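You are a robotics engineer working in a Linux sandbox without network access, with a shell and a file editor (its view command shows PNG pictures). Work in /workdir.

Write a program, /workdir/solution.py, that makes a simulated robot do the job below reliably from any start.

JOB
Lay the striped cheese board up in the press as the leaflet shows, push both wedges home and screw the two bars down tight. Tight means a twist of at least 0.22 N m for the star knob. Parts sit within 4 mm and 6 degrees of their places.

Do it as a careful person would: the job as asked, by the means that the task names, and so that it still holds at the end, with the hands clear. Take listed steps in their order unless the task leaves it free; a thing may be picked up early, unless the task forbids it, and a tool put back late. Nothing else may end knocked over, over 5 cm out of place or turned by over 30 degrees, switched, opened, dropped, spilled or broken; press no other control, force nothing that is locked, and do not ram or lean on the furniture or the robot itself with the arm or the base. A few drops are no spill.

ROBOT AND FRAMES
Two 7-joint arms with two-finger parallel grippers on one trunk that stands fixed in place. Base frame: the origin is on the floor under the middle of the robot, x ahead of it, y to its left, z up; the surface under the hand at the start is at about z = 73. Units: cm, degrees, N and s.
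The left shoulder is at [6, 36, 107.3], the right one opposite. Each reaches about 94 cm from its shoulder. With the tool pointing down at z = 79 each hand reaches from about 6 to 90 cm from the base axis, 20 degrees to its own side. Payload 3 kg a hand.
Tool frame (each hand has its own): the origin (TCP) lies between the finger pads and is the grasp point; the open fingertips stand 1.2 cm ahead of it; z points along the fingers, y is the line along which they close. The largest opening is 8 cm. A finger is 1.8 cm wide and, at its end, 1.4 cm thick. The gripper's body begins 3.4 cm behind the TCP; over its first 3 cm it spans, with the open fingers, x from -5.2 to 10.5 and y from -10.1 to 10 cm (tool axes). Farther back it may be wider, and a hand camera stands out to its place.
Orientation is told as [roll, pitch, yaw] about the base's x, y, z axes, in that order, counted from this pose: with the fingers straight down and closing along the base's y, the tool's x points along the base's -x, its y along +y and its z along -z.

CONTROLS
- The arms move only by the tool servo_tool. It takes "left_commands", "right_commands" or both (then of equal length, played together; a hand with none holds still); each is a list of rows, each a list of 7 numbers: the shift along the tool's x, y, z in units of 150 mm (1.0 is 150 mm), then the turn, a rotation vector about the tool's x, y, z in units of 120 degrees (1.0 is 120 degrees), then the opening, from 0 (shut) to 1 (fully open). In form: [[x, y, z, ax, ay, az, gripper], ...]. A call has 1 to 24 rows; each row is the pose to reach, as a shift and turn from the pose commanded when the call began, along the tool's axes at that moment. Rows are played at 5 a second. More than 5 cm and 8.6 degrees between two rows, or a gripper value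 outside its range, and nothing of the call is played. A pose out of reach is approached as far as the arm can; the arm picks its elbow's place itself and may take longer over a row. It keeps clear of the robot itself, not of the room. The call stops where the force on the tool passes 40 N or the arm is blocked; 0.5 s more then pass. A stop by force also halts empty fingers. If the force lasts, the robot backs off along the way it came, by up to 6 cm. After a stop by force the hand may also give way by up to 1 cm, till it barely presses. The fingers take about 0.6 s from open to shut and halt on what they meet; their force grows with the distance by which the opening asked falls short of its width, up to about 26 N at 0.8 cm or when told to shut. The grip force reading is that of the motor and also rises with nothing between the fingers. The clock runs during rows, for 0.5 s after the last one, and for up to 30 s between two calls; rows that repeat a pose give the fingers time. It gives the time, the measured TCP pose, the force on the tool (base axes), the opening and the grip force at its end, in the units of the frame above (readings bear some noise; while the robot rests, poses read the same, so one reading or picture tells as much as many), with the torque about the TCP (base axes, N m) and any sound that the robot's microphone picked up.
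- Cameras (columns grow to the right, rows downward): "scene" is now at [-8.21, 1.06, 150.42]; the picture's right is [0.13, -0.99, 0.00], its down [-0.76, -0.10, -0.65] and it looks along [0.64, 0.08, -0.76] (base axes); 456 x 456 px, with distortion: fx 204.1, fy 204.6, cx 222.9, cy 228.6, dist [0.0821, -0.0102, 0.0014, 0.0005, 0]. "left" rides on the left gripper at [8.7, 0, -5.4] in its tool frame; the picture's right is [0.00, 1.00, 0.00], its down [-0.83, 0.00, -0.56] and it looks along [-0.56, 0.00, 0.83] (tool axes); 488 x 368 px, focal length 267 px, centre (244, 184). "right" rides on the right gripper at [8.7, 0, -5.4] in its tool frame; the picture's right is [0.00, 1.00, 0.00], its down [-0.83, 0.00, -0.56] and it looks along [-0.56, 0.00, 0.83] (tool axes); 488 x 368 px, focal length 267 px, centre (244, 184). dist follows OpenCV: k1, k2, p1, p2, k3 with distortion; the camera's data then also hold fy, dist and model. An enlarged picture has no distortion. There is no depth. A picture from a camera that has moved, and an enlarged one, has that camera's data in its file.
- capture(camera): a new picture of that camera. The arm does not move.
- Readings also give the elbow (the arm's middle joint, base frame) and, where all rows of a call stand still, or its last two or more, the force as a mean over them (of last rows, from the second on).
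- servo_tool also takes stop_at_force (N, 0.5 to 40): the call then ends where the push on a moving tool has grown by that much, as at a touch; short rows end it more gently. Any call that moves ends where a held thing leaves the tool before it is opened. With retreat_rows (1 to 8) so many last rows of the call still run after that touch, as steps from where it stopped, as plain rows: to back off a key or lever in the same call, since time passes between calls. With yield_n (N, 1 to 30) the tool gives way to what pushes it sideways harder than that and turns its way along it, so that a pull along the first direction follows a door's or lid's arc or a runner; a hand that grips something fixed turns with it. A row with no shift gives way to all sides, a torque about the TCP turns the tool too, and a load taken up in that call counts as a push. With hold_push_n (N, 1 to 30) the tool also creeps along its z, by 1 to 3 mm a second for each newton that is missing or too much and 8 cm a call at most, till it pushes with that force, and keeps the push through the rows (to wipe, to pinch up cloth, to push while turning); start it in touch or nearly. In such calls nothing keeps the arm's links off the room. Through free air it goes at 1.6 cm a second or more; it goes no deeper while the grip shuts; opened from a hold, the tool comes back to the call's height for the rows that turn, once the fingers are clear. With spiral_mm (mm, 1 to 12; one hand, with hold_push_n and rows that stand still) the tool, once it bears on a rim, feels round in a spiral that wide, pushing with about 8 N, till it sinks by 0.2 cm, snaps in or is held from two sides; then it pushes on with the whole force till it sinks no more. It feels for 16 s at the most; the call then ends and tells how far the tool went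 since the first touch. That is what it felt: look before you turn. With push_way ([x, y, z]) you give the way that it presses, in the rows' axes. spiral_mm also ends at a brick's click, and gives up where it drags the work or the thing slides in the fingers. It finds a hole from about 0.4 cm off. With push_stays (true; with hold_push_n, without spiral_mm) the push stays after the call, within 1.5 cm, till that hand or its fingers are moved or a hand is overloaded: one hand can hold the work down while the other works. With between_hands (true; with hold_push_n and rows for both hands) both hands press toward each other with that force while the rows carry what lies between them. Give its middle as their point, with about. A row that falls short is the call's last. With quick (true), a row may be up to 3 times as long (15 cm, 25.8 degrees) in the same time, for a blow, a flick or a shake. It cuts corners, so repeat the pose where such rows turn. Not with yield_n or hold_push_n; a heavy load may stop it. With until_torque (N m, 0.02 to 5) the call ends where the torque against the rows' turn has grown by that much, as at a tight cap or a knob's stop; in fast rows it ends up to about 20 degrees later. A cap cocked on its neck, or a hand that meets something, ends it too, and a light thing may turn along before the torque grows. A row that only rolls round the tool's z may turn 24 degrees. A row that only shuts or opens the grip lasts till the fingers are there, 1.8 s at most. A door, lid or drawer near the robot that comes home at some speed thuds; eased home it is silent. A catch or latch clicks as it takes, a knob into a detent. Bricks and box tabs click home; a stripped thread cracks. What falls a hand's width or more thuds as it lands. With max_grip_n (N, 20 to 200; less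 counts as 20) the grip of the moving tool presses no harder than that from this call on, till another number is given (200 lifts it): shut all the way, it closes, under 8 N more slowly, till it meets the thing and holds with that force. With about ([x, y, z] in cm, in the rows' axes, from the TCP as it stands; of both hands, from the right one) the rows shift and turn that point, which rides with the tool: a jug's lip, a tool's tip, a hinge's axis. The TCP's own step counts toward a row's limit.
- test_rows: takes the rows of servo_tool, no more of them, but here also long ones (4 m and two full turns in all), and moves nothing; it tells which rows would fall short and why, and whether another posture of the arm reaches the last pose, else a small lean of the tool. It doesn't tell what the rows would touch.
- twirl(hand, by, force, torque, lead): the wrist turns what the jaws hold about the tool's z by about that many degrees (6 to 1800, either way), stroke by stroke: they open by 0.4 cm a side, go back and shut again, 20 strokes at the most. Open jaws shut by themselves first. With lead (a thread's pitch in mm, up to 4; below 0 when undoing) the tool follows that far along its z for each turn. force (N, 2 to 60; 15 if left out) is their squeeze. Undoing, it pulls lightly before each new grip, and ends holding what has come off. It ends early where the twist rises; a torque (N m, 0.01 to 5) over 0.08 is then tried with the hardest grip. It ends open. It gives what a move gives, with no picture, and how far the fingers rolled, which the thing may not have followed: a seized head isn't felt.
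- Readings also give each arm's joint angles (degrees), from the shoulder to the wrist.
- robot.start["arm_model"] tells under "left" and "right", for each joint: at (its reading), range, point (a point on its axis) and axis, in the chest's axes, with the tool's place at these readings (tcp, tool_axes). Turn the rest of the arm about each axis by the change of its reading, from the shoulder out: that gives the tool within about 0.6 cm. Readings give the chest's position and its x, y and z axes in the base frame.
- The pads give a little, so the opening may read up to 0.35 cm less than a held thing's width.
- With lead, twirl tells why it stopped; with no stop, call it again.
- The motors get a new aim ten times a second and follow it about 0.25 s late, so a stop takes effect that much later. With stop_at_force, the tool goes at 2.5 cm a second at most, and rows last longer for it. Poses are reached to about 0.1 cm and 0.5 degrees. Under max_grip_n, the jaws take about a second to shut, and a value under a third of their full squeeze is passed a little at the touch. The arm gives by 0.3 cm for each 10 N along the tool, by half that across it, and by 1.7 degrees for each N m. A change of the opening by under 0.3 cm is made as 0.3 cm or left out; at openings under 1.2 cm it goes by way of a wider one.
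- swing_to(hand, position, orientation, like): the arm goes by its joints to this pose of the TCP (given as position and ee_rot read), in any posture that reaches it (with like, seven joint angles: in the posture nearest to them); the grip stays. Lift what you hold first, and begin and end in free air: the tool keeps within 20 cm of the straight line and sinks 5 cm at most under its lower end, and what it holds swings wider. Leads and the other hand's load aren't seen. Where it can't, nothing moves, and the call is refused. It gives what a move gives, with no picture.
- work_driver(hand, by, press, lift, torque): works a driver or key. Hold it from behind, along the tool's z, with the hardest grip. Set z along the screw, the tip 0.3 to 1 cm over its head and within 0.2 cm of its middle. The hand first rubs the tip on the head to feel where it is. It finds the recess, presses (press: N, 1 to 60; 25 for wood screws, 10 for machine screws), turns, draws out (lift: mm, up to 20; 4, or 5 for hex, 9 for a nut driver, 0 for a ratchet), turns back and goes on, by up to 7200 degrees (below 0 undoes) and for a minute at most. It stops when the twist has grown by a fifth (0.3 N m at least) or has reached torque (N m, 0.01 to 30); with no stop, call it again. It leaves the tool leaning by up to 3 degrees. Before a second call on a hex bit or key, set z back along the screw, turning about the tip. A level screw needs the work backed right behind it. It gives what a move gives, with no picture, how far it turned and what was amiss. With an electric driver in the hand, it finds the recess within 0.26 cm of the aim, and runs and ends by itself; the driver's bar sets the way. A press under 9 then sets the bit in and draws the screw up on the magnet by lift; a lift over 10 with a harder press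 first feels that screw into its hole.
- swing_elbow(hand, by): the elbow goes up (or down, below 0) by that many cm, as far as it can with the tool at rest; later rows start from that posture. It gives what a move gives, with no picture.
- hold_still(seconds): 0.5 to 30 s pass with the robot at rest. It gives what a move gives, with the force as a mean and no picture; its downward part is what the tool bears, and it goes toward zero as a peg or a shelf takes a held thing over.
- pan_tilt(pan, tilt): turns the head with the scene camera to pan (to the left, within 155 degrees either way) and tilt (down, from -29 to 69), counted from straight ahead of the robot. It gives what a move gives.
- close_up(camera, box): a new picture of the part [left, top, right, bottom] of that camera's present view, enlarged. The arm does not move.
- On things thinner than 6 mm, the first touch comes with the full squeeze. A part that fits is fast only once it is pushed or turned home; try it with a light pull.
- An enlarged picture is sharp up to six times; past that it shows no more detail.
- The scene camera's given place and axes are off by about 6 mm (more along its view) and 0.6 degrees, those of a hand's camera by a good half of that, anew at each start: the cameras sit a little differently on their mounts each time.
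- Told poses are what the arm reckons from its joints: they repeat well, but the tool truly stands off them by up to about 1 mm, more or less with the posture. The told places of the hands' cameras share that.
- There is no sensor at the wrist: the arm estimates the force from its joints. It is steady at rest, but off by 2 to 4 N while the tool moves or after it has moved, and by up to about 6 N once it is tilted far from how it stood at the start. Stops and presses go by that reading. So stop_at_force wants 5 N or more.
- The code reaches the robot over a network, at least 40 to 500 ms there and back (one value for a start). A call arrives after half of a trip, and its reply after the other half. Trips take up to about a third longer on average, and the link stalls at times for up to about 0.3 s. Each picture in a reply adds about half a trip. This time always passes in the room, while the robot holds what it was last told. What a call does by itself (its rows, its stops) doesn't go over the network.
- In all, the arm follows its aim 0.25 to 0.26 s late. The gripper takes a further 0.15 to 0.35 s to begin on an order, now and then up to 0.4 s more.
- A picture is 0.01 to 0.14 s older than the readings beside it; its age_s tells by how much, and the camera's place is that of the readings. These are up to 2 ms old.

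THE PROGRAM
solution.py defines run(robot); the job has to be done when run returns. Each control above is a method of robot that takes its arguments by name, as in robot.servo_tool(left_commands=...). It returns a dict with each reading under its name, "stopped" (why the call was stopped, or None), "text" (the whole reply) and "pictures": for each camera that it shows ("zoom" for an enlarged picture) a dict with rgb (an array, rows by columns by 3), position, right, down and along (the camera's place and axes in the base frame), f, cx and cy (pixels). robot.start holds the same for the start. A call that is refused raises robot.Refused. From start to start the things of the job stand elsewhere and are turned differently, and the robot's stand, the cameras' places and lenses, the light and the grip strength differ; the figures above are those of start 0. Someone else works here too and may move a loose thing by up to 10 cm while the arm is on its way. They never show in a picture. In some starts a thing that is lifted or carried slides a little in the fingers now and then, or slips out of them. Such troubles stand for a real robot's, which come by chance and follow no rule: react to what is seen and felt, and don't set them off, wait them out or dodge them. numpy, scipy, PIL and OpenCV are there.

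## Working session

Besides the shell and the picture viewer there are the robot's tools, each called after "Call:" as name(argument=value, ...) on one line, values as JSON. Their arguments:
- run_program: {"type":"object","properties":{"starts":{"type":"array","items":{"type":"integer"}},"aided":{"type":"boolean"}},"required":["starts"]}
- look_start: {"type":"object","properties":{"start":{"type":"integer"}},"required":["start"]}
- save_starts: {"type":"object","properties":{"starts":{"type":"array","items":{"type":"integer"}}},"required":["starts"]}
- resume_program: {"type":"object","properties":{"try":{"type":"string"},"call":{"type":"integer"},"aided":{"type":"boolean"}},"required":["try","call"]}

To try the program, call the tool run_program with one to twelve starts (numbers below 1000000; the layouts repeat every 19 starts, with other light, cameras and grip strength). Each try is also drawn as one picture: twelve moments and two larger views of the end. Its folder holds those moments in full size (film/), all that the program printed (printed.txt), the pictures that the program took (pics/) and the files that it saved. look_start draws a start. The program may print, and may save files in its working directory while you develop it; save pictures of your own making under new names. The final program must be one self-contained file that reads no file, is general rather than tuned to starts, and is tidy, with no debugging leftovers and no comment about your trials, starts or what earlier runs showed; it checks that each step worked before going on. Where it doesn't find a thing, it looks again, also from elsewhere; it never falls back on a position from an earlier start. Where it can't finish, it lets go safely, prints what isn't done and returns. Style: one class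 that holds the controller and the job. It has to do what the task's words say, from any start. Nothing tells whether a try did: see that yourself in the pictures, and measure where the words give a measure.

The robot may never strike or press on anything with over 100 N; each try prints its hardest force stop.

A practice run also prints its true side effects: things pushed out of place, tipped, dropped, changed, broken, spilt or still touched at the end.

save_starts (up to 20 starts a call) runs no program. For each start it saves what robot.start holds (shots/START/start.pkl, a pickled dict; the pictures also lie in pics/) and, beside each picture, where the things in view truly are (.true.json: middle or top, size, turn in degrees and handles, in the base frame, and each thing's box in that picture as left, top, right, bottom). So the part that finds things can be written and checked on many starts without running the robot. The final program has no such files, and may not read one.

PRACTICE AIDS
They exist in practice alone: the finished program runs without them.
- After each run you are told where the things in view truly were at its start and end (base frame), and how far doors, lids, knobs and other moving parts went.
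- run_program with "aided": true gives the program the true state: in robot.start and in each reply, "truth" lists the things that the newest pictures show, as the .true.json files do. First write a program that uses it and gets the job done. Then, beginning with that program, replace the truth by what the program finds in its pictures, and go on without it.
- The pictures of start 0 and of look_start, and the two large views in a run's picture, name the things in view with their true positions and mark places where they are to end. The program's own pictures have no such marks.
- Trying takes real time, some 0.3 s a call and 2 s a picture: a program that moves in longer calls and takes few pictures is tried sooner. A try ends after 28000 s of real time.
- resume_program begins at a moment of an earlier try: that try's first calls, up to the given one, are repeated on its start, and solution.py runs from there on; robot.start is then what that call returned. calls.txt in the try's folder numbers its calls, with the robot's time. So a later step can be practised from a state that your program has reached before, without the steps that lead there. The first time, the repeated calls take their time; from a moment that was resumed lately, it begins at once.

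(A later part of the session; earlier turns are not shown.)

```bash
cd /workdir && cat src/00_head.py src/05_const.py src/10_geom.py src/20_shapes.py
```

```text
"""Lays up the striped cheese board in its press, wedges it and screws the two bars down.

Lengths are in cm, angles in degrees, poses are 4 x 4 matrices in the base frame. Parts are
found by fitting their drawn edges to the pictures of the hand cameras, which are first
calibrated on the press itself.
"""
import functools
import itertools
from collections import Counter
from types import SimpleNamespace as Record

import cv2
import numpy as np
from scipy.spatial import ConvexHull, cKDTree
from scipy.spatial.transform import Rotation

OTHER = {"left": "right", "right": "left"}
UP = np.array([0.0, 0.0, 1.0])
SIDE = {"left": 1, "right": -1}

# The robot.
FINGERS_DOWN = np.diag([-1.0, 1.0, -1.0])
CAMERA_MOUNT = np.array([[0, -0.8263, -0.5632, 8.7], [1, 0, 0, 0],
                         [0, -0.5632, 0.8263, -5.4], [0, 0, 0, 1]])
FINGERTIP = 1.22
WIDEST = 8.0
WRIST_REACH = 70.6

# The press, about the middle of its floor.
FENCE = 11.2
PRESS_FOOT = 2.72
STUD_TOP = 5.2
STUDS = [(8.22, 12.27), (8.22, -12.27), (-8.22, 12.27), (-8.22, -12.27)]
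POCKETS = [(3.3, -9.8), (-3.3, -9.8)]

# How firmly a fit is held at its first pose, along and about the base axes.
FREE = (0, 0, 0, 0, 0, 0)
LEVEL = (0, 0, 0, 1e6, 1e6, 0)
SLIDING = (0, 0, 1e7, 1e6, 1e6, 0)
DAMPING = np.array([20, 20, 20, 0.05, 0.05, 0.05])
BENCH = 73.0
OVERHEAD = BENCH + 31

# The leaflet's order of the strips, from the plain rail to the pockets.
PATTERN = ["brown", "cream", "red", "cream", "orange", "brown",
           "orange", "cream", "red", "cream", "brown"]
COUNTS = Counter(PATTERN, wedge=2, bar=2, knob=4)
BEAMS = ("brown", "orange", "cream", "red", "bar")

# Upper faces in balanced light: log of the lightness L + 16, and a and b as shares of it.
TINTS = {"brown": (3.9, 0.14, 0.13), "orange": (4.28, 0.25, 0.46), "cream": (4.63, 0.0, 0.11),
         "red": (4.07, 0.58, 0.36), "bar": (4.45, 0.06, 0.23), "wedge": (4.17, 0.12, 0.35),
         "knob": (3.6, 0.015, -0.07)}
LEAST_SCORE = 0.36
MOUNT_STIFFNESS = (500, 500, 200, 500, 500, 500)

def unit(v):
    return v / np.maximum(np.linalg.norm(v, axis=-1, keepdims=True), 1e-9)


def turn(vector):
    """Rotation matrix of a rotation vector in degrees."""
    return cv2.Rodrigues(np.radians(np.asarray(vector, float)))[0]


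def turn_of(matrix):
    """Rotation vector, in degrees, of a rotation matrix or pose."""
    return Rotation.from_matrix(matrix[:3, :3]).as_rotvec(degrees=True)


def pose(place=(0, 0, 0), axes=None):
    result = np.eye(4)
    result[:3, 3] = place
    if axes is not None:
        result[:3, :3] = axes
    return result


def spin(vector):
    return pose(axes=turn(vector))


def inverse(frame):
    return pose(-frame[:3, :3].T @ frame[:3, 3], frame[:3, :3].T)


def carry(frame, points):
    """Points given in a frame, told in that frame's parent."""
    return np.asarray(points, float) @ frame[:3, :3].T + frame[:3, 3]


def raised(frame, height):
    return pose(UP * height) @ frame


def angle_between(a, b):
    return np.degrees(np.arccos(np.clip(unit(a) @ unit(b), -1, 1)))


def bearing(v):
    return np.degrees(np.arctan2(v[1], v[0]))


def wrap(angle, period=360):
    return (angle + period / 2) % period - period / 2


def corners(low, high):
    return np.array(list(itertools.product(*zip(low, high))), float)


def planes_of(points):
    """Faces (outward normal, offset) of the convex hull of some points."""
    return np.unique(ConvexHull(points).equations.round(5), axis=0)


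def moved_planes(frame, planes):
    normals = planes[:, :3] @ frame[:3, :3].T
    return np.column_stack([normals, planes[:, 3] - normals @ frame[:3, 3]])


def circle(radius, count):
    angles = np.arange(count) * 2 * np.pi / count
    return np.column_stack([radius * np.cos(angles), radius * np.sin(angles)])


def prism(outline, low, high, axes=(0, 1, 2), spacing=1.0):
    """An anticlockwise outline drawn out from low to high along the last of the axes.

    Each edge sample holds its point, half its extent and the normals of its two faces.
    """
    ends = [np.column_stack([outline, np.full(len(outline), z)]) for z in (low, high)]
    sides = unit(np.cross(np.roll(ends[0], -1, 0) - ends[0], UP))
    edges = []
    for i, side in enumerate(sides):
        j = (i + 1) % len(sides)
        for a, b, other in ((ends[0][i], ends[0][j], -UP), (ends[1][i], ends[1][j], UP),
                            (ends[0][i], ends[1][i], sides[i - 1])):
            length = np.linalg.norm(b - a)
            count = int(max(round(length / spacing), min(4, round(length / 0.45)), 1))
            edges += [(a + (b - a) * (k + 0.5) / count, (b - a) / count / 2, side, other)
                      for k in range(count)]
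    order = np.argsort(axes)
    points = np.vstack(ends)[:, order]
    return Record(edges=np.array(edges)[..., order], solids=[planes_of(points)], points=points)


def block(low, high, spacing=1.0):
    outline = [(low[0], low[1]), (high[0], low[1]), (high[0], high[1]), (low[0], high[1])]
    return prism(outline, low[2], high[2], spacing=spacing)


def joined(shapes):
    return Record(edges=np.vstack([s.edges for s in shapes]),
                  solids=[solid for s in shapes for solid in s.solids],
                  points=np.vstack([s.points for s in shapes]))


def hidden_by(planes, eye, points):
    """Which of the points a convex solid hides from the eye."""
    at_eye = planes[:, :3] @ eye + planes[:, 3] + 0.03
    slope = points @ planes[:, :3].T + planes[:, 3] + 0.03 - at_eye
    slope[np.abs(slope) < 1e-9] = 1e-9
    crossing = -at_eye / slope
    enter = np.where(slope < 0, crossing, 0).max(1)
    leave = np.where(slope > 0, crossing, 1).min(1)
    return np.maximum(enter, 0) < np.minimum(leave, 1)


def project(view, points, camera=None):
    camera = view.camera if camera is None else camera
    local = (points - camera[:3, 3]) @ camera[:3, :3]
    return local[..., :2] / np.maximum(local[..., 2:], 0.05) * view.focal + view.centre


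def rays(view, pixels):
    flat = (np.asarray(pixels, float) - view.centre) / view.focal
    return unit(np.concatenate([flat, np.ones_like(flat[..., :1])], -1) @ view.camera[:3, :3].T)


def on_level(view, pixels, height):
    ways, eye = rays(view, pixels), view.camera[:3, 3]
    return eye + ways * (height - eye[2]) / np.minimum(ways[..., 2:], -0.05)


def sample(image, pixels):
    """Values of an image at an array of pixels of any shape."""
    grid = np.asarray(pixels, np.float32)
    grid = grid.reshape(len(grid), -1, 2)
    values = cv2.remap(image, grid, None, cv2.INTER_LINEAR, borderMode=cv2.BORDER_REPLICATE)
    return values.reshape(pixels.shape[:-1] + image.shape[2:])



def thinned(points, cell):
    """One of the points from each cell of a grid."""
    cells = np.round(points / cell).astype(np.int64) @ (1 << 40, 1 << 20, 1)
    return points[np.unique(cells, return_index=True)[1]]


def off_lines(points, lines):
    """Distance of each point from each line, given by its two ends."""
    ways, offsets = lines[:, 1] - lines[:, 0], points[:, None] - lines[:, 0]
    shares = np.clip(np.sum(offsets * ways, 2) / np.sum(ways * ways, 1), 0, 1)
    return np.linalg.norm(offsets - shares[..., None] * ways, axis=2)


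def room_below(planes, points, margins):
    """How far a convex solid, widened sideways by the margins, can sink onto the points."""
    slope = np.where(np.abs(planes[:, 2]) < 1e-6, 1e-6, planes[:, 2])
    widening = margins[:, None] * np.linalg.norm(planes[:, :2], axis=1)
    crossing = (widening - points @ planes[:, :3].T - planes[:, 3]) / slope
    enter, leave = crossing[:, slope < 0].max(1), crossing[:, slope > 0].min(1)
    return enter[enter < leave].min(initial=np.inf)


def levelled(at, within):
    """A pose with its most upright axis made plumb, if it is within so many degrees of that."""
    axis = at[:3, np.abs(at[2, :3]).argmax()]
    axis = axis * np.sign(axis[2])
    tilt = angle_between(axis, UP)
    return pose(at[:3, 3], turn(unit(np.cross(axis, UP)) * tilt * (tilt < within)) @ at[:3, :3])


def agreed(clouds, cell, votes):
    """The points, one to a cell, that so many of the clouds have in common."""
    points = thinned(np.vstack(clouds), cell)
    near = [np.isfinite(cKDTree(cloud).query(points, distance_upper_bound=0.3 + cell / 2)[0])
            for cloud in clouds]
    return points[np.sum(near, 0) >= votes]

def press_shape():
    """The press about the middle of its floor: strips lie along x, the pockets are at -y."""
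    shapes = [prism([(-13.68, 0), (-10.74, 0), (-11.05, 1.95), (-13.68, 1.95)],
                    -12.45, 12.45, (1, 2, 0)),
              block((-12.45, FENCE, 0), (12.45, 13.67, 1.9)),
              block((11.14, -10.74, 0), (12.45, FENCE, 1.05)),
              block((-12.45, -10.74, 0), (-11.14, FENCE, 1.05))]
    shapes += [block((x - 0.22, -11.05, 0), (x + 0.22, -10, 1.85)) for x in (-5.4, -1.2, 1.2, 5.4)]
    shapes += [prism(circle(0.39, 12) + stud, 1.9, STUD_TOP - 0.07) for stud in STUDS]
    press = joined(shapes)
    floor = [(x, y, 0) for x in range(-10, 11) for y in range(-10, 11)]
    press.skin = np.vstack([press.edges[:, 0], press.points, floor])
    x, y, z = np.abs(press.edges[:, 0].T)
    press.edges = press.edges[(z > 0.05) | ((x < 12) & (y < 13))]
    press.solids.append(planes_of(corners((-12.45, -13.68, -PRESS_FOOT), (12.45, 13.67, 0))))
    return press


def part_shape(body, half, look_alikes, twins, stances, offset, depth, ends=()):
    """A loose part.

    In its look-alike poses it is hard to tell from itself, in its twin poses it serves as well.
    A stance is a frame in which it can be taken from above, across y. The offset and depth
    tell how far from its middle and how far below its top the fingertips should take it.
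    """
    edges = body.edges[:, 0]
    skin = thinned(np.vstack([body.points, edges, edges * (1, 0, 1), edges * (1, 1, 0)]), 0.5)
    return Record(**vars(body), skin=skin, hull=planes_of(corners(-np.array(half), half)),
                  half=np.array(half), look_alikes=look_alikes, twins=twins, stances=stances,
                  offset=offset, depth=depth, ends=ends)


def beam_shape(size, offset, holes=()):
    """A strip or bar lies along x; the edges at its two ends tell it from other long things."""
    half = np.array(size) / 2
    beam = block(-half, half, 1.3)
    for x in holes:
        rim = prism(circle(0.47, 10)[::-1] + (x, 0), -half[2], half[2]).edges
        beam.edges = np.vstack([beam.edges, rim[np.abs(rim[:, 1, 2]) < 0.01]])
    crosswise = beam.edges[np.abs(beam.edges[:, 1, 0]) < 0.3]
    ends = [Record(solids=beam.solids, edges=crosswise[crosswise[:, 0, 0] * way > 0])
            for way in (-1, 1)]
    stances = [frame for frame in QUARTER_TURNS if frame[0, 0]]
    twins = [frame for frame in stances if frame[1, 1] or half[1] == half[2]]
    return part_shape(beam, half, [pose(), spin((90, 0, 0))], twins, stances, offset, 1.7, ends)


def wedge_shape():
    """The wedge stands on its thin end; its sloped face looks along +x."""
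    side = [(-1.55, -2.07), (0.92, -2.07), (1.55, 2.3), (-1.55, 2.3)]
    wedge = prism(side, -1.8, 1.8, (0, 2, 1), spacing=0.55)
    wedge.points = np.vstack([wedge.points, corners((-1.33, -1.58, -2.3), (0.7, 1.58, -2.3))])
    core = pose((-0.17, 0, 0), turn((0, 4.1, 0)))
    look_alikes = [core @ frame @ inverse(core) for frame in QUARTER_TURNS if frame[2, 2]]
    return part_shape(wedge, (1.55, 1.8, 2.3), look_alikes, [pose()], QUARTER_TURNS, 0, 1.9)


def knob_shape():
    """The knob stands on its hub, with a lobe along x."""
    star = circle(1, 36) * (1.75 + 0.13 * np.cos(np.arange(36) * np.pi / 3))[:, None]
    head = prism(star, 0.0, 1.03, spacing=2)
    head.solids = prism(circle(1.6, 12), 0.0, 1.03).solids
    head.edges = head.edges[np.abs(head.edges[:, 1, 2]) < 0.01]
    knob = joined([head, prism(circle(0.9, 12), -1.15, 0.0)])
    twins = [spin(UP * yaw) for yaw in range(0, 360, 60)]
    stances = [twin @ spin((0, pitch, 0)) for twin in twins for pitch in range(0, 360, 90)]
    look_alikes = [pose(), pose(UP, turn((180, 0, 0)))]
    return part_shape(knob, (1.85, 1.75, 1.15), look_alikes, twins, stances, 0, 1.5)


def hand_pieces(opening):
    """Corners, in the tool's frame, of the convex pieces of a hand: four of fingers, then more."""
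    def slabs(*layers):
        return np.vstack([corners((-x, low, z), (x, high, z)) for x, low, high, z in layers])

    pad = opening / 2
    finger = [slabs((0.9, pad, pad + 1.4, FINGERTIP), (0.9, pad, pad + 1.4, -0.6)),
              slabs((1, pad + 0.6, pad + 1.4, -0.6), (1.1, pad + 0.6, pad + 2.55, -2.6),
                    (1.1, pad + 0.6, pad + 2.55, -3.4))]
    return finger + [piece * (1, -1, 1) for piece in finger] + [
        slabs((1.6, -9.2, 9.2, -3.4), (2.2, -10.2, 10.2, -4.6), (3, -10.4, 10.4, -10.5)),
        corners((-5.4, -2, -8.5), (-2, 2, -4.3)),
        np.array([(x, y, z) for y in (-2.2, 2.2) for x, z in (
            (3, -9), (7.4, -6), (9.7, -4.7), (11.4, -7.2), (11.4, -9), (3, -13))]),
        prism(circle(4.9, 8), -17, -10.5).points, prism(circle(8, 8), -31, -17).points]


@functools.lru_cache(None)
def hand_shape(opening):
    pieces = hand_pieces(opening)
    return Record(solids=[planes_of(piece) for piece in pieces],
                  fingers=np.vstack(pieces[:4]), body=np.vstack(pieces[4:7]))


QUARTER_TURNS = [pose(axes=axes) for axes in Rotation.create_group("O").as_matrix().round()]
PRESS = press_shape()
WIDE, NARROW = beam_shape((22, 2.2, 2.2), 4.5), beam_shape((22, 1.4, 2.2), 4.5)
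BAR = beam_shape((27.2, 2.6, 2.4), 6.2, holes=(-12.27, 12.27))
WEDGE, KNOB = wedge_shape(), knob_shape()
SHAPES = {"brown": WIDE, "orange": WIDE, "cream": NARROW, "red": NARROW,
          "bar": BAR, "wedge": WEDGE, "knob": KNOB}
```

```bash
cd /workdir && cat src/30_motion.py src/40_see.py src/45_press.py
```

```text
class CheeseBoardJob:
    """Controls both arms and does the job."""

    def __init__(self, robot):
        self.robot = robot
        self.reading = robot.start
        self.opening = {hand: min(robot.start[hand + "_gripper_width"], WIDEST) for hand in SIDE}
        chest = pose(robot.start["chest position"], np.transpose(robot.start["chest axes"]))
        self.shoulder = {hand: carry(chest, (6, 36 * side, 0)) for hand, side in SIDE.items()}
        self.whole_picture = {hand: robot.capture(camera=hand)["pictures"][hand] for hand in SIDE}
        self.mount_error = {}
        self.balance = {}
        self.press = self.ground = self.ground_tree = self.far_edge = self.clutter = None
        self.loose, self.seated = [], []
        self.held = None

    # ---------------------------------------------------------------- moving

    def tool(self, hand):
        axes = Rotation.from_euler("xyz", self.reading[hand + "_ee_rot"], degrees=True)
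        return pose(self.reading[hand + "_position"], axes.as_matrix() @ FINGERS_DOWN)

    def width(self, hand):
        return self.reading[hand + "_gripper_width"]

    def force(self, hand):
        return np.array(self.reading[hand + "_force"])

    @staticmethod
    def hand_pose(place, yaw, lean=(0, 0, 0)):
        """Fingers down, turned by yaw, then leant by a level rotation vector."""
        return pose(place, turn(lean) @ turn(UP * yaw) @ FINGERS_DOWN)

    def heading(self, hand, tool):
        """A pose's yaw, unwound as the last joint has to take it, its lean and that joint."""
        lean = unit(np.cross(-UP, tool[:3, 2])) * angle_between(-UP, tool[:3, 2])
        yaw = bearing(-turn(-lean) @ tool[:3, 0])
        outward = bearing(tool[:3, 3] - 20.7 * tool[:3, 2] - self.shoulder[hand])
        joint = wrap(SIDE[hand] * (yaw - outward) + 45) - 45
        return outward + SIDE[hand] * joint, lean, joint

    def spare_reach(self, hand, tool):
        """How much farther the arm could stretch at a pose; below 0 it cannot take it."""
        flange = tool[:3, 3] - 20.7 * tool[:3, 2] - self.shoulder[hand]
        along = flange @ tool[:3, 2]
        stretch = np.hypot(along, np.linalg.norm(flange - along * tool[:3, 2]) - 8.8)
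        spare_turn = 148 - abs(self.heading(hand, tool)[2] + 45)
        return min(WRIST_REACH - stretch, stretch - 23, spare_turn)

    def line(self, hand, start, goal, step=4.0):
        """Poses from start to goal, a row apart."""
        (yaw_a, lean_a, _), (yaw_b, lean_b, _) = (self.heading(hand, p) for p in (start, goal))
        shift = goal[:3, 3] - start[:3, 3]
        swing = abs(yaw_b - yaw_a) + np.linalg.norm(lean_b - lean_a)
        count = int(max(np.linalg.norm(shift) / step, swing / min(8.0, 6 * step))) + 1
        return [self.hand_pose(start[:3, 3] + shift * k, yaw_a + (yaw_b - yaw_a) * k,
                               lean_a + (lean_b - lean_a) * k)
                for k in np.arange(1, count + 1) / count]

    def play(self, hand, poses, **options):
        """Runs through the poses; False if the robot stopped on the way."""
        for first in range(0, len(poses), 24):
            back = inverse(self.tool(hand))
            steps = [back @ goal for goal in poses[first:first + 24]]
            if np.linalg.norm(steps[0][:3, 3]) > 4.9 or np.linalg.norm(turn_of(steps[0])) > 8.5:
                if not self.move(hand, poses[first], 2.0, **options):
                    return False
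                back = inverse(self.tool(hand))
                steps = [back @ goal for goal in poses[first:first + 24]]
            rows = [np.r_[s[:3, 3] / 15, turn_of(s) / 120, self.opening[hand] / WIDEST].tolist()
                    for s in steps]
            self.reading = self.robot.servo_tool(**{hand + "_commands": rows}, **options)
            if self.reading["stopped"]:
                return False
        return True

    def move(self, hand, goal, step=4.0, **options):
        return self.play(hand, self.line(hand, self.tool(hand), goal, step), **options)

    def settle(self, hand, goal):
        """Goes to a pose in free air and takes out what error is left."""
        for _ in range(3):
            error = inverse(self.tool(hand)) @ goal
            if np.linalg.norm(error[:3, 3]) < 0.04 and np.linalg.norm(turn_of(error)) < 0.18:
                break
            self.move(hand, goal, 1.5)

    def jaws(self, hand, opening, **options):
        self.opening[hand] = float(np.clip(opening, 0, WIDEST))
        self.play(hand, [self.tool(hand)] * 3, **options)

    def rest(self, hand, goal):
        """Goes to a pose in free air and waits for the picture to stand still."""
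        return self.play(hand, self.line(hand, self.tool(hand), goal) + [goal])

    def within_reach(self, hand, tool):
        """The pose, drawn toward the shoulder as far as it has to be."""
        inward = pose(unit((self.shoulder[hand] - tool[:3, 3]) * (1, 1, 0)))
        for _ in range(40):
            if self.spare_reach(hand, tool) > 1:
                break
            tool = inward @ tool
        return tool

    # ---------------------------------------------------------------- seeing

    def picture(self, hand, around=None, margin=1.15):
        """A view from a hand's camera, enlarged about the given points if there are any."""
        if around is None:
            return self.view_of(self.robot.capture(camera=hand)["pictures"][hand], hand)
        whole = self.whole_picture[hand]
        size = np.array(whole["rgb"].shape[1::-1])
        lens = Record(focal=whole["f"], centre=np.array([whole["cx"], whole["cy"]]))
        pixels = np.clip(project(lens, around, self.tool(hand) @ CAMERA_MOUNT), 0, size)
        half = size / 2 * np.clip((np.ptp(pixels, axis=0) / size).max() * margin, 0.25, 1)
        middle = np.clip((pixels.min(0) + pixels.max(0)) / 2, half, size - half)
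        box = np.r_[middle - half, middle + half].round().astype(int).tolist()
        return self.view_of(self.robot.close_up(camera=hand, box=box)["pictures"]["zoom"], hand)

    def view_of(self, picture, hand=None):
        """A picture in Lab colours with its camera and a mask of what the fingers leave free."""
        told = pose(picture["position"],
                    np.transpose([picture["right"], picture["down"], picture["along"]]))
        error = self.mount_error.get(hand, pose())
        rgb = np.asarray(picture["rgb"], np.float32) / 255
        balanced = np.clip(rgb * np.float32(self.balance.get(hand, 1)), 0, 1)
        view = Record(picture=picture, told=told, camera=told @ error, focal=picture["f"],
                      centre=np.array([picture["cx"], picture["cy"]]) - 0.5,
                      lab=cv2.GaussianBlur(cv2.cvtColor(balanced, cv2.COLOR_RGB2Lab), (0, 0), 0.7),
                      free=np.zeros(rgb.shape[:2], np.uint8), grains={})
        view.free[3:-3, 3:-3] = 1
        for side in (-1, 1) if hand else ():
            pad = self.width(hand) / 2
            finger = np.vstack([corners((-1.1, pad - 0.1, -1), (1.05, pad + 1.5, 1.3)),
                                corners((-1.3, pad, -4), (1.3, pad + 2.9, -3))]) * (1, side, 1)
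            pixels = project(view, finger, CAMERA_MOUNT @ error)
            cv2.fillConvexPoly(view.free, cv2.convexHull(pixels.astype(np.int32)), 0)
        return view

    @staticmethod
    def in_sight(view, points, blockers=()):
        eye = view.camera[:3, 3]
        seen = sample(view.free, project(view, points)) > 0
        seen &= (points - eye) @ view.camera[:3, 2] > 2
        for planes in blockers:
            seen &= ~hidden_by(planes, eye, points)
        return seen

    def visible_edges(self, view, shape, at, blockers=()):
        """The shape's outline and sharp edges that the view should show."""
        eye = carry(inverse(at), view.camera[:3, 3])
        points, _, one, other = shape.edges.transpose(1, 0, 2)
        facing = [np.sum(normals * (eye - points), 1) > 0 for normals in (one, other)]
        shown = (facing[0] != facing[1]) | (facing[0] & (np.sum(one * other, 1) < 0.6))
        for planes in shape.solids:
            shown &= ~hidden_by(planes, eye, points)
        return shape.edges[shown & self.in_sight(view, carry(at, points), blockers)]

    @staticmethod
    def match_edges(view, edges, at, reach):
        """Looks up to reach pixels across each edge sample for a step in colour."""
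        start, middle, end = (project(view, carry(at, edges[:, 0] + k * edges[:, 1]))
                              for k in (-1, 0, 1))
        across = unit(end - start)[:, ::-1] * (1, -1)
        offsets = np.arange(-round(2 * reach) - 3, round(2 * reach) + 4) / 2
        grid = (middle[:, None, None] + across[:, None, None] * offsets[:, None, None]
                + (end - start)[:, None, None] * np.linspace(-0.35, 0.35, 4)[:, None])
        profile = sample(view.lab, grid).sum(2) / 4
        steps = np.linalg.norm(profile[:, 2:] - profile[:, :-2], axis=2)
        before, peak, after, offsets = steps[:, :-2], steps[:, 1:-1], steps[:, 2:], offsets[2:-2]
        strength = (peak >= after) * (peak > before) * peak ** 2 / (peak ** 2 + 2.0 ** 2)
        best = np.arange(len(edges)), np.argmax(strength * np.exp(-1.2 * (offsets / reach) ** 2), 1)
        bend = np.minimum(before[best] - 2 * peak[best] + after[best], -1e-6)
        offset = offsets[best[1]] + np.clip(0.25 * (before[best] - after[best]) / bend, -0.3, 0.3)
        return Record(across=across, offset=offset, strength=strength[best])

    @staticmethod
    def edge_slopes(view, points, across, frame):
        """Pixels by which points move across their edges per cm and degree of a frame's motion."""
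        local = carry(inverse(view.camera), points)
        slope = np.column_stack([across, -np.sum(across * local[:, :2], 1) / local[:, 2]])
        slope = (slope * view.focal / local[:, 2:]) @ view.camera[:3, :3].T @ frame[:3, :3]
        return np.hstack([slope, np.radians(np.cross(carry(inverse(frame), points), slope))])

    def fit(self, views, shape, at, reach=0.6, stiffness=FREE, blockers=(), rounds=7):
        """Draws a shape onto the edges in the views from up to reach cm away.

        The stiffness holds it back, along and about the base axes, at the pose it came with.
        """
        travel, stiffness, sights = np.zeros(6), np.array(stiffness, float), []
        for count in range(rounds):
            if count % 3 == 0:
                sights = [(view, self.visible_edges(view, shape, at, blockers)) for view in views]
            normal, pull = np.diag(stiffness + DAMPING), -stiffness * travel
            for view, edges in sights:
                if len(edges) < 4:
                    continue
                widest = reach * view.focal / np.linalg.norm(view.camera[:3, 3] - at[:3, 3])
                pixels = 2 * max(widest / 2, 1) ** max(1 - count / (rounds - 1.5), 0)
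                found = self.match_edges(view, edges, at, pixels)
                weight = found.strength / (1 + (2.5 * found.offset / pixels) ** 2)
                slopes = self.edge_slopes(view, carry(at, edges[:, 0]), found.across,
                                          pose(at[:3, 3]))
                normal += slopes.T @ (slopes * weight[:, None])
                pull += slopes.T @ (weight * found.offset)
            step = np.linalg.solve(normal, pull)
            travel += step
            at = pose(at[:3, 3] + step[:3], turn(step[3:]) @ at[:3, :3])
        return at

    def support(self, views, shape, at, blockers=(), slack=1.3):
        """The share, 0 to 1, of the shape's visible edges that the views do show."""
        shares = [np.zeros(4)]
        for view in views:
            edges = self.visible_edges(view, shape, at, blockers)
            if len(edges):
                found = self.match_edges(view, edges, at, 2 * slack)
                shares.append(found.strength * np.exp(-(found.offset / slack) ** 2))
        return np.concatenate(shares).mean()

    @staticmethod
    def grain(view, blur):
        """Edges of a view, strong and weak alike, as the cosine and sine of twice their angle."""
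        blur = 1.4 ** round(np.log(blur) / np.log(1.4))
        if not view.grains:
            right, down = (cv2.Sobel(view.lab, -1, *way, scale=0.125) for way in ((1, 0), (0, 1)))
            doubled = np.dstack([np.sum(right ** 2 - down ** 2, 2), np.sum(2 * right * down, 2)])
            strongest = cv2.dilate(np.linalg.norm(doubled, axis=2), np.ones((5, 5)))
            view.grains[0] = doubled * (view.free / (strongest + 2.0 ** 2))[..., None]
        if blur not in view.grains:
            view.grains[blur] = (cv2.GaussianBlur(view.grains[0], (0, 0), blur)
                                 * np.float32(np.hypot(blur, 0.8) / 0.8))
        return view.grains[blur]

    def hunt(self, views, shape, guesses, span, step, keep, blockers=(), frame=None):
        """Shifts each guessed pose over a grid; gives the few poses that meet most edges."""
        shifts = np.array(list(itertools.product(
            *(np.arange(-round(s / step), round(s / step) + 1) * step for s in span))))
        if frame is not None:
            shifts = shifts @ frame[:3, :3].T
        grains = [self.grain(view, max(0.7 * step * view.focal / np.linalg.norm(
            view.camera[:3, 3] - guesses[0][:3, 3]), 0.8)) for view in views]
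        found = []
        for guess in guesses:
            total, count = np.zeros(len(shifts)), 20
            for view, grain in zip(views, grains):
                edges = self.visible_edges(view, shape, guess, blockers)[::2]
                if len(edges) == 0:
                    continue
                points = carry(guess, edges[:, 0])
                u, v = unit(project(view, carry(guess, edges[:, 0] + edges[:, 1]))
                            - project(view, points)).T
                local = (np.float32(carry(inverse(view.camera), points))[:, None]
                         + np.float32(shifts @ view.camera[:3, :3]))
                pixels = local[..., :2] * (view.focal / local[..., 2:]) + np.float32(view.centre)
                total += np.einsum("esk,ke->s", sample(grain, pixels),
                                   np.float32([v * v - u * u, -2 * u * v]))
                count += len(edges)
            found.append((total.max() / count, pose(shifts[total.argmax()]) @ guess))
        return [at for _, at in sorted(found, key=lambda pair: -pair[0])[:keep]]

    # ---------------------------------------------------------------- the press and the cameras

    @staticmethod
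    def level_grid(low, high, cell, height):
        x, y = np.meshgrid(np.arange(low[0], high[0], cell), np.arange(low[1], high[1], cell),
                           indexing="ij")
        return np.dstack([x, y, np.full_like(x, height, float)])

    def spot_press(self):
        """Finds the press roughly, as a white square in a wooden frame, with the head camera."""
        for pan in (None, 0, 25, -25):
            if pan is not None:
                self.reading = self.robot.pan_tilt(pan=pan, tilt=46)
            whole = self.view_of(self.robot.capture(camera="scene")["pictures"]["scene"])
            area = corners((40, -42, BENCH), (100, 42, BENCH)) @ turn(UP * (pan or 0)).T
            pixels = np.clip(project(whole, area), 0, whole.free.shape[::-1])
            box = np.r_[pixels.min(0), pixels.max(0)].astype(int).tolist()
            view = self.view_of(self.robot.close_up(camera="scene", box=box)["pictures"]["zoom"])
            grid = self.level_grid((20, -70), (110, 70), 1.0, BENCH + 4)
            lab = sample(view.lab, project(view, grid))
            white = lab[..., 0] - 2 * lab[..., 2]
            frame = [np.roll(cv2.blur(white, size), shift, axis)
                     for axis, size in ((0, (19, 1)), (1, (1, 19))) for shift in (-12, 12)]
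            score = cv2.blur(white, (17, 17)) - np.max(frame, 0)
            middle = grid[np.unravel_index(score.argmax(), score.shape)]
            guesses = [pose(middle, turn(UP * yaw)) for yaw in range(0, 360, 4)]
            found = [self.fit([view], PRESS, at, 0.8, SLIDING)
                     for at in self.hunt([view], PRESS, guesses, (3, 3, 0), 0.5, 6)]
            best = max(found, key=lambda at: self.support([view], PRESS, at))
            if score.max() > 10 and self.support([view], PRESS, best) > 0.35:
                return best
        raise RuntimeError("the press is nowhere to be seen")

    def circle_press(self, hand):
        """Pictures of the press from all round."""
        views = []
        for yaw, pitch, distance in ((180, 22, 31), (135, 0, 32), (90, -15, 29), (90, 12, 27),
                                     (45, 0, 30), (0, 12, 30), (0, -20, 31), (-40, 0, 32)):
            tool = self.hand_pose((0, 0, 0), -yaw * SIDE[hand]) @ spin((0, pitch, 0))
            tool[:3, 3] = self.press[:3, 3] - tool[:3, :3] @ (
                CAMERA_MOUNT[:3, 3] + distance * np.array([-0.42, 0, 0.91]))
            self.rest(hand, self.within_reach(hand, tool))
            views.append(self.picture(hand))
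        return views

    def calibrate(self, hand, ring, others):
        """Learns from the press how this hand's camera sits on its mount and shows white."""
        self.solve_mount(hand, ring, others)
        paper = carry(self.press, self.level_grid((-8, -8), (8, 8), 1.0, 0).reshape(-1, 3))
        colours = np.vstack([sample(np.float32(view.picture["rgb"]), project(view, paper))[
            self.in_sight(view, paper)] for view in ring])
        white = np.median(colours[colours.max(1) <= np.median(colours.max(1))], 0)
        self.balance[hand] = white.mean() / white

    def solve_mount(self, hand, ring, others):
        """Fits the camera's error and the press: first to each view's own find, then to edges."""
        turned = [self.press @ spin(UP * yaw) for yaw in (0, 90, 180, 270)]
        guess = self.hunt(ring, PRESS, turned, (3.5, 3.5, 1), 0.5, 1)[0]
        views = ring + [view for view in others
                        if self.in_sight(view, carry(guess, PRESS.points)).mean() > 0.4]
        finds = []
        for view in views:
            near = [guess @ spin(UP * yaw) for yaw in (-3, -1.5, 0, 1.5, 3)]
            at = self.hunt([view], PRESS, near, (1.6, 1.6, 0.6), 0.2, 1)[0]
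            finds.append(self.fit([view], PRESS, at, 0.3))
        press, error = guess, pose()
        for reach in (0, 0, 0, 0, 0, 0, 0, 4, 3, 3, 2.5, 2, 2, 2, 2, 2):
            normal = np.diag(np.r_[MOUNT_STIFFNESS, DAMPING + LEVEL])
            pull = np.r_[-np.r_[error[:3, 3], turn_of(error)] * MOUNT_STIFFNESS, FREE]
            for view, find in zip(views, finds):
                edges = self.visible_edges(view, PRESS, press)
                found = self.match_edges(view, edges, press, reach or 2)
                points = carry(press, edges[:, 0])
                if not reach:
                    seen = project(view, carry(find, edges[:, 0]), view.told)
                    found.offset = np.sum((seen - project(view, points)) * found.across, 1)
                    found.strength = 1
                weight = found.strength / (1 + (found.offset / (reach / 3 or 2)) ** 2)
                slopes = np.hstack([-self.edge_slopes(view, points, found.across, view.camera),
                                    self.edge_slopes(view, points, found.across, press)])
                normal += slopes.T @ (slopes * weight[:, None])
                pull += slopes.T @ (weight * found.offset)
            step = np.linalg.solve(normal, pull)
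            error = error @ pose(step[:3], turn(step[3:6]))
            press = press @ pose(step[6:9], turn(UP * step[11]))
            for view in ring + others:
                view.camera = view.told @ error
            if reach == 2.5:
                press = max((press, press @ spin(UP * 180)),
                            key=lambda at: self.support(views, PRESS, at))
        quality = self.support(views, PRESS, press)
        self.log("calibrated", hand, len(views), press[:3, 3], turn_of(press)[2], error[:3, 3], turn_of(error), quality)  # DEV
        if quality < 0.4:
            raise RuntimeError(f"the {hand} camera does not make out the press")
        self.press, self.mount_error[hand] = press, error
```

```bash
cd /workdir && cat src/48_relief.py src/50_survey.py
```

```text
    # ---------------------------------------------------------------- the relief of the bench

    def overfly(self, hand, shift=0):
        """Overlapping pictures of this hand's half of the bench, taken along a zigzag."""
        views = []
        for row, (ahead, pitch) in enumerate(((12, 0), (-4, 6), (-22, 14))):
            for stop, aside in enumerate(range(4, 50, 7)[::-1 if row % 2 else 1]):
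                place = self.press[:2, 3] + (ahead + 2.5 * (-1) ** stop - shift * row,
                                             (aside + shift) * SIDE[hand])
                tool = self.hand_pose((*place, OVERHEAD), 0, (0, pitch, 0))
                self.rest(hand, self.within_reach(hand, tool))
                views.append(self.picture(hand))
        return views

    @staticmethod
    def texture(view):
        """The fine detail of a view at half size, with the same contrast everywhere."""
        small = cv2.resize(view.lab, None, fx=0.5, fy=0.5, interpolation=cv2.INTER_AREA)
        fine = small - cv2.GaussianBlur(small, (0, 0), 2.5)
        fine /= np.sqrt(cv2.blur(np.sum(fine ** 2, 2), (5, 5)) + 0.7 ** 2)[..., None]
        return fine * cv2.erode(view.free, np.ones((9, 9)))[::2, ::2, None]

    def sweep_heights(self, view, others):
        """For every other pixel, the height at which the other views agree with it, or NaN."""
        own, *textures = (self.texture(v) for v in [view] + others)
        marks = np.float32([(60, 10), (180, 10), (180, 90), (60, 90)])
        eye = view.camera[2, 3]
        levels = eye - 1 / np.linspace(1 / (eye - BENCH + 3), 1 / 8, 110)
        likeness = []
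        for level in levels:
            points = on_level(view, 2 * marks + 0.5, level)
            warped = sum(cv2.warpPerspective(texture, cv2.getPerspectiveTransform(
                np.float32(project(other, points) - 0.5) / 2, marks), own.shape[1::-1])
                for other, texture in zip(others, textures))
            likeness.append(cv2.blur(cv2.transform(warped * own, np.ones((1, 3))), (7, 7)))
        best, peak = np.argmax(likeness, 0), np.max(likeness, 0)
        rival = np.max([layer * (np.abs(best - k) > 3) for k, layer in enumerate(likeness)], 0)
        return np.where((peak > 1.1) & (rival < 0.7 * peak) & (best > 0), levels[best], np.nan)

    def relief(self, views):
        """Points on the edges of things, where several views agree, and on all surfaces seen."""
        edges, surfaces = [], []
        for view in views:
            near = sorted(views, key=lambda v: np.linalg.norm(v.camera[:3, 3] - view.camera[:3, 3]))
            view.heights = self.sweep_heights(view, near[1:4])
            slope = np.sqrt(sum(np.sum(cv2.Sobel(view.lab, -1, *way) ** 2, 2)
                                for way in ((1, 0), (0, 1))))
            sharp = (slope > 0.6 * cv2.dilate(slope, np.ones((19, 19))))[::2, ::2]
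            rows, columns = np.nonzero(np.isfinite(view.heights))
            pixels = 2 * np.column_stack([columns, rows])
            points = on_level(view, pixels, view.heights[rows, columns, None])
            steep = rays(view, pixels)[:, 2] < -0.25
            edges.append(thinned(points[steep & sharp[rows, columns]], 0.4))
            surfaces.append(thinned(points[steep], 0.9))
        return agreed(edges, 0.4, 3), agreed(surfaces, 0.9, 2)

    # ---------------------------------------------------------------- finding the parts

    def solids(self, parts=()):
        """The convex pieces of the press and of some parts, which may hide other things."""
        things = [(PRESS, self.press)] + [(part.shape, part.at) for part in parts]
        return [moved_planes(at, planes) for shape, at in things
                for planes in shape.solids[:4] + shape.solids[12:]]

    def blockers(self, views, points, parts):
        """Those solids that stand between any of the views and the points."""
        return [planes for planes in self.solids(parts)
                if any(hidden_by(planes, view.camera[:3, 3], points).any() for view in views)]

    def best_views(self, views, points, count):
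        """The views that show the points best."""
        merits = [self.in_sight(view, points).mean()
                  / np.linalg.norm(view.camera[:3, 3] - points.mean(0)) for view in views]
        return [views[k] for k in np.argsort(merits)[::-1][:count] if merits[k] > 0]

    @staticmethod
    def outside(part, points):
        """How far points lie outside the box of a part."""
        return (np.abs(carry(inverse(part.at), points)) - part.shape.half).max(-1)

    def unexplained(self, points, parts, margin):
        """Which of the points belong neither to the press nor to one of the parts."""
        local = carry(inverse(self.press), points)
        gaps = [(local @ planes[:, :3].T + planes[:, 3]).max(1) for planes in PRESS.solids]
        return np.min(gaps + [self.outside(part, points) for part in parts], 0) > margin

    def colour_likeness(self, views, kind, points, blockers=()):
        """How well, 0 to 1, each point has the colour of that kind of part; NaN if unseen."""
        total, count = 0, 0
        for view in views:
            lab = sample(view.lab, project(view, points))
            lightness = lab[:, :1] + 16
            tint = np.hstack([np.log(lightness), lab[:, 1:] / lightness]) - TINTS[kind]
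            self.last_tint = np.median(tint, 0) + TINTS[kind]  # DEV
            spread = 0.08 + 0.18 * np.linalg.norm(TINTS[kind][1:])
            seen = self.in_sight(view, points, blockers)
            total += seen / (1 + np.sum((tint / (0.5, spread, spread)) ** 2, 1) ** 2)
            count += seen
        return total / np.where(count, count, np.nan)

    def colour_fit(self, views, kind, at, blockers=()):
        """How well, 0 to 1, the face that looks up has the colour of that kind of part."""
        axis = np.abs(at[2, :3]).argmax()
        spots = np.array(list(itertools.product(
            np.linspace(-0.8, 0.8, 9) if kind in BEAMS else (-0.5, 0, 0.5), *[(-0.4, 0.4)] * 2)))
        spots[:, axis] = 1.04 * np.sign(at[2, axis])
        likeness = self.colour_likeness(views, kind, carry(at, spots * SHAPES[kind].half), blockers)
        return np.nansum(likeness) / (np.isfinite(likeness).sum() + 0.1)

    def judged(self, views, kind, at, blockers=()):
        """A part's record, with a score from its edges, its ends and its colour."""
        shape = SHAPES[kind]
        score = self.support(views, shape, at, blockers)
        if shape.ends:
            seen = [self.support(views, end, at, blockers) for end in shape.ends
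                    if sum(len(self.visible_edges(v, end, at, blockers)) for v in views) > 6]
            score = 0.6 * score + 0.4 * min(seen, default=0.3)
        score *= 0.4 + 0.6 * self.colour_fit(views, kind, at, blockers)
        on_press = np.abs(carry(inverse(self.press), at[:3, 3])[:2]).max() < 14 + shape.half[0] / 2
        foot = carry(at, shape.points)[:, 2].min()
        if not BENCH - 0.6 < foot < self.press[2, 3] + (STUD_TOP + 1 if on_press else 0.5):
            score = 0
        return Record(kind=kind, shape=shape, at=at, score=score)

    def polished(self, views, finds, blockers, keep, reach=0.5):
        """The best of some rough finds, after the likelier ones have been drawn onto the edges."""
        fits = [self.judged(views, p.kind, self.fit(views, p.shape, p.at, reach, FREE, blockers),
                            blockers) for p in sorted(finds, key=lambda p: -p.score)[:keep]]
        return max(fits, key=lambda part: part.score, default=None)

    def turned_right(self, views, part, blockers):
        """Decides between the ways in which a part would look almost the same."""
        if part.score < 0.7 * LEAST_SCORE:
            return part
        finds = [self.judged(views, part.kind, part.at @ twin, blockers)
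                 for twin in part.shape.look_alikes]
        return self.polished(views, finds, blockers, len(finds), 0.4)

    @staticmethod
    def lines_in(view):
        """Straight edges of a view, in space, that are long enough to belong to a strip or bar."""
        for channel in (2.5 * view.lab[..., 0], 3 * view.lab[..., 1] + 2 * view.lab[..., 2] + 20):
            found = cv2.createLineSegmentDetector().detect(np.uint8(np.clip(channel, 0, 255)))[0]
            for ends in [] if found is None else found.reshape(-1, 2, 2):
                if np.linalg.norm(ends[1] - ends[0]) < 25:
                    continue
                pixels = np.linspace(*ends, 20)
                points = on_level(view, pixels, sample(view.heights, pixels / 2)[:, None])
                points = points[np.isfinite(points[:, 2])]
                if len(points) >= 8:
                    a, b = (np.median(half, 0) for half in np.array_split(points, 2))
                    if 2.5 < np.linalg.norm(b - a) < 15 and abs(unit(b - a)[2]) < 0.4:
                        yield np.array([1.5 * a - 0.5 * b, 1.5 * b - 0.5 * a])

    def beam_along(self, ends, views, kinds, known):
        """The strip or bar that best explains a line in space as one of its upper edges."""
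        along = unit(ends[1] - ends[0])
        across = unit(np.cross(UP, along))
        frame = pose(ends.mean(0), np.column_stack([along, across, np.cross(along, across)]))
        spine = carry(frame, [(x, 0, 0) for x in range(-12, 13, 4)])
        views = self.best_views(views, spine, 7)[::2]
        blockers = self.blockers(views, spine - 2 * UP, known)
        finds = []
        for side, kind in itertools.product((-1, 1), kinds if views else ()):
            shape = SHAPES[kind]
            guesses = [frame @ spin((roll, 0, 0)) @ pose(
                np.abs(turn((quarter, 0, 0)) @ shape.half) * (0, side, -1), turn((quarter, 0, 0)))
                for roll in (0, -25, 25) for quarter in ((0,) if shape is WIDE else (0, 90))]
            if self.colour_fit(views, kind, guesses[0], blockers) > 0.2:
                slide = max(shape.half[0] - np.linalg.norm(ends[1] - ends[0]) / 2, 0) + 1.5
                finds += [self.judged(views, kind, at, blockers) for at in self.hunt(
                    views, shape, guesses, (slide, 0.25, 0.25), 0.25, 2, blockers, frame)]
        best = self.polished(views, [p for p in finds if p.score > 0.15], blockers, 3)
        return best and self.turned_right(views, best, blockers)

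    def find_beams(self, views, kinds, known):
        """All strips and bars of those kinds that the views show, besides the known parts."""
        found, tried = [], np.zeros((0, 2, 3))
        lines = [ends for view in views[::2] for ends in self.lines_in(view)
                 if BENCH + 1 < ends[:, 2].mean() < self.press[2, 3] + 8]
        for ends in sorted(lines, key=lambda ends: -np.linalg.norm(ends[1] - ends[0])):
            sure = known + [part for part in found if part.score > 0.6]
            points = np.linspace(*ends, 5)[1:-1]
            if (not self.unexplained(points, sure, 0.5).any()
                    or np.sum(off_lines(points, tried).max(0) < 0.4) >= 2):
                continue
            tried = np.vstack([tried, ends[None]])
            part = self.beam_along(ends, views, kinds, sure)
            if part and part.score > LEAST_SCORE:
                found.append(part)
        return self.without_doubles(found, known)

    @staticmethod
    def ways_to_lie(kind, upright):
        """Orientations to try for a wedge or knob: those on its foot, or all the others."""
        if kind == "wedge":
            tilts = [(0, 0)] if upright else itertools.product(range(0, 91, 30), range(0, 180, 30))
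            return [turn(UP * yaw) @ turn((roll, 0, 0)) @ turn((0, pitch, 0))
                    for roll, pitch in tilts for yaw in range(0, 360, 15 if upright else 20)]
        return [turn(UP * yaw) @ turn((roll, 0, 0)) @ turn(UP * lobe) for lobe in (0, 20, 40)
                for roll in ((0,) if upright else (30, 55, 90, 150, 180))
                for yaw in (range(0, 360, 20) if roll % 180 else (0,))]

    def patches(self, views, kind, points):
        """Middles of the patches among some points that have the colour of a kind of part."""
        points = thinned(points[np.argsort(-points[:, 2])], (1, 1, 1000))
        weights, middles = np.nan_to_num(self.colour_likeness(views, kind, points)) ** 2, []
        heaps = cKDTree(points).query_ball_point(points, 2.2)
        for heap in sorted(heaps, key=lambda heap: -weights[heap].sum()):
            if weights[heap].sum() < 1.5:
                break
            middle = np.average(points[heap], 0, weights[heap])
            if all(np.linalg.norm(middle - other) > 2.8 for other in middles):
                middles.append(middle)
        return middles[:16]

    def find_small(self, views, kind, surfaces, known, upright):
        """Wedges or knobs where the relief stands out and has their colour."""
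        found, shape = [], SHAPES[kind]
        heights = surfaces[:, 2]
        points = surfaces[(heights > BENCH + 1.7) & (heights < self.press[2, 3] + 8)
                          & self.unexplained(surfaces, known, 1.0)]
        for middle in self.patches(views, kind, points) if len(points) else ():
            middle = middle - UP * 0.6 * shape.half[2]
            near = self.best_views(views, middle + shape.points, 7)[::2]
            blockers = self.blockers(near, middle + shape.points, known)
            guesses = [pose(middle, axes) for axes in self.ways_to_lie(kind, upright)]
            finds = [self.judged(near, kind, at, blockers)
                     for at in self.hunt(near, shape, guesses, (2, 2, 0.8), 0.4, 4, blockers)]
            found.append(self.turned_right(near, self.polished(near, finds, blockers, 3), blockers))
        return self.without_doubles([p for p in found if p.score > LEAST_SCORE], known)

    def buried(self, part, points):
        """Whether a find lies under the relief, as one does that is only printed on a leaflet."""
        above = points[self.outside(part, points) > 0.7]
        solid = moved_planes(part.at, part.shape.hull)
        return hidden_by(solid, part.at[:3, 3] - 100 * UP, above).sum() > 12

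    def without_doubles(self, found, known):
        """The finds, best first, less those that claim the space of the press or a better one."""
        kept = []
        for part in sorted(found, key=lambda part: -part.score):
            core = list(itertools.product(np.linspace(-0.6, 0.6, 9), *[(-0.6, 0.6)] * 2))
            if self.unexplained(carry(part.at, core * part.shape.half), known + kept, 0).all():
                kept.append(part)
        return kept
```

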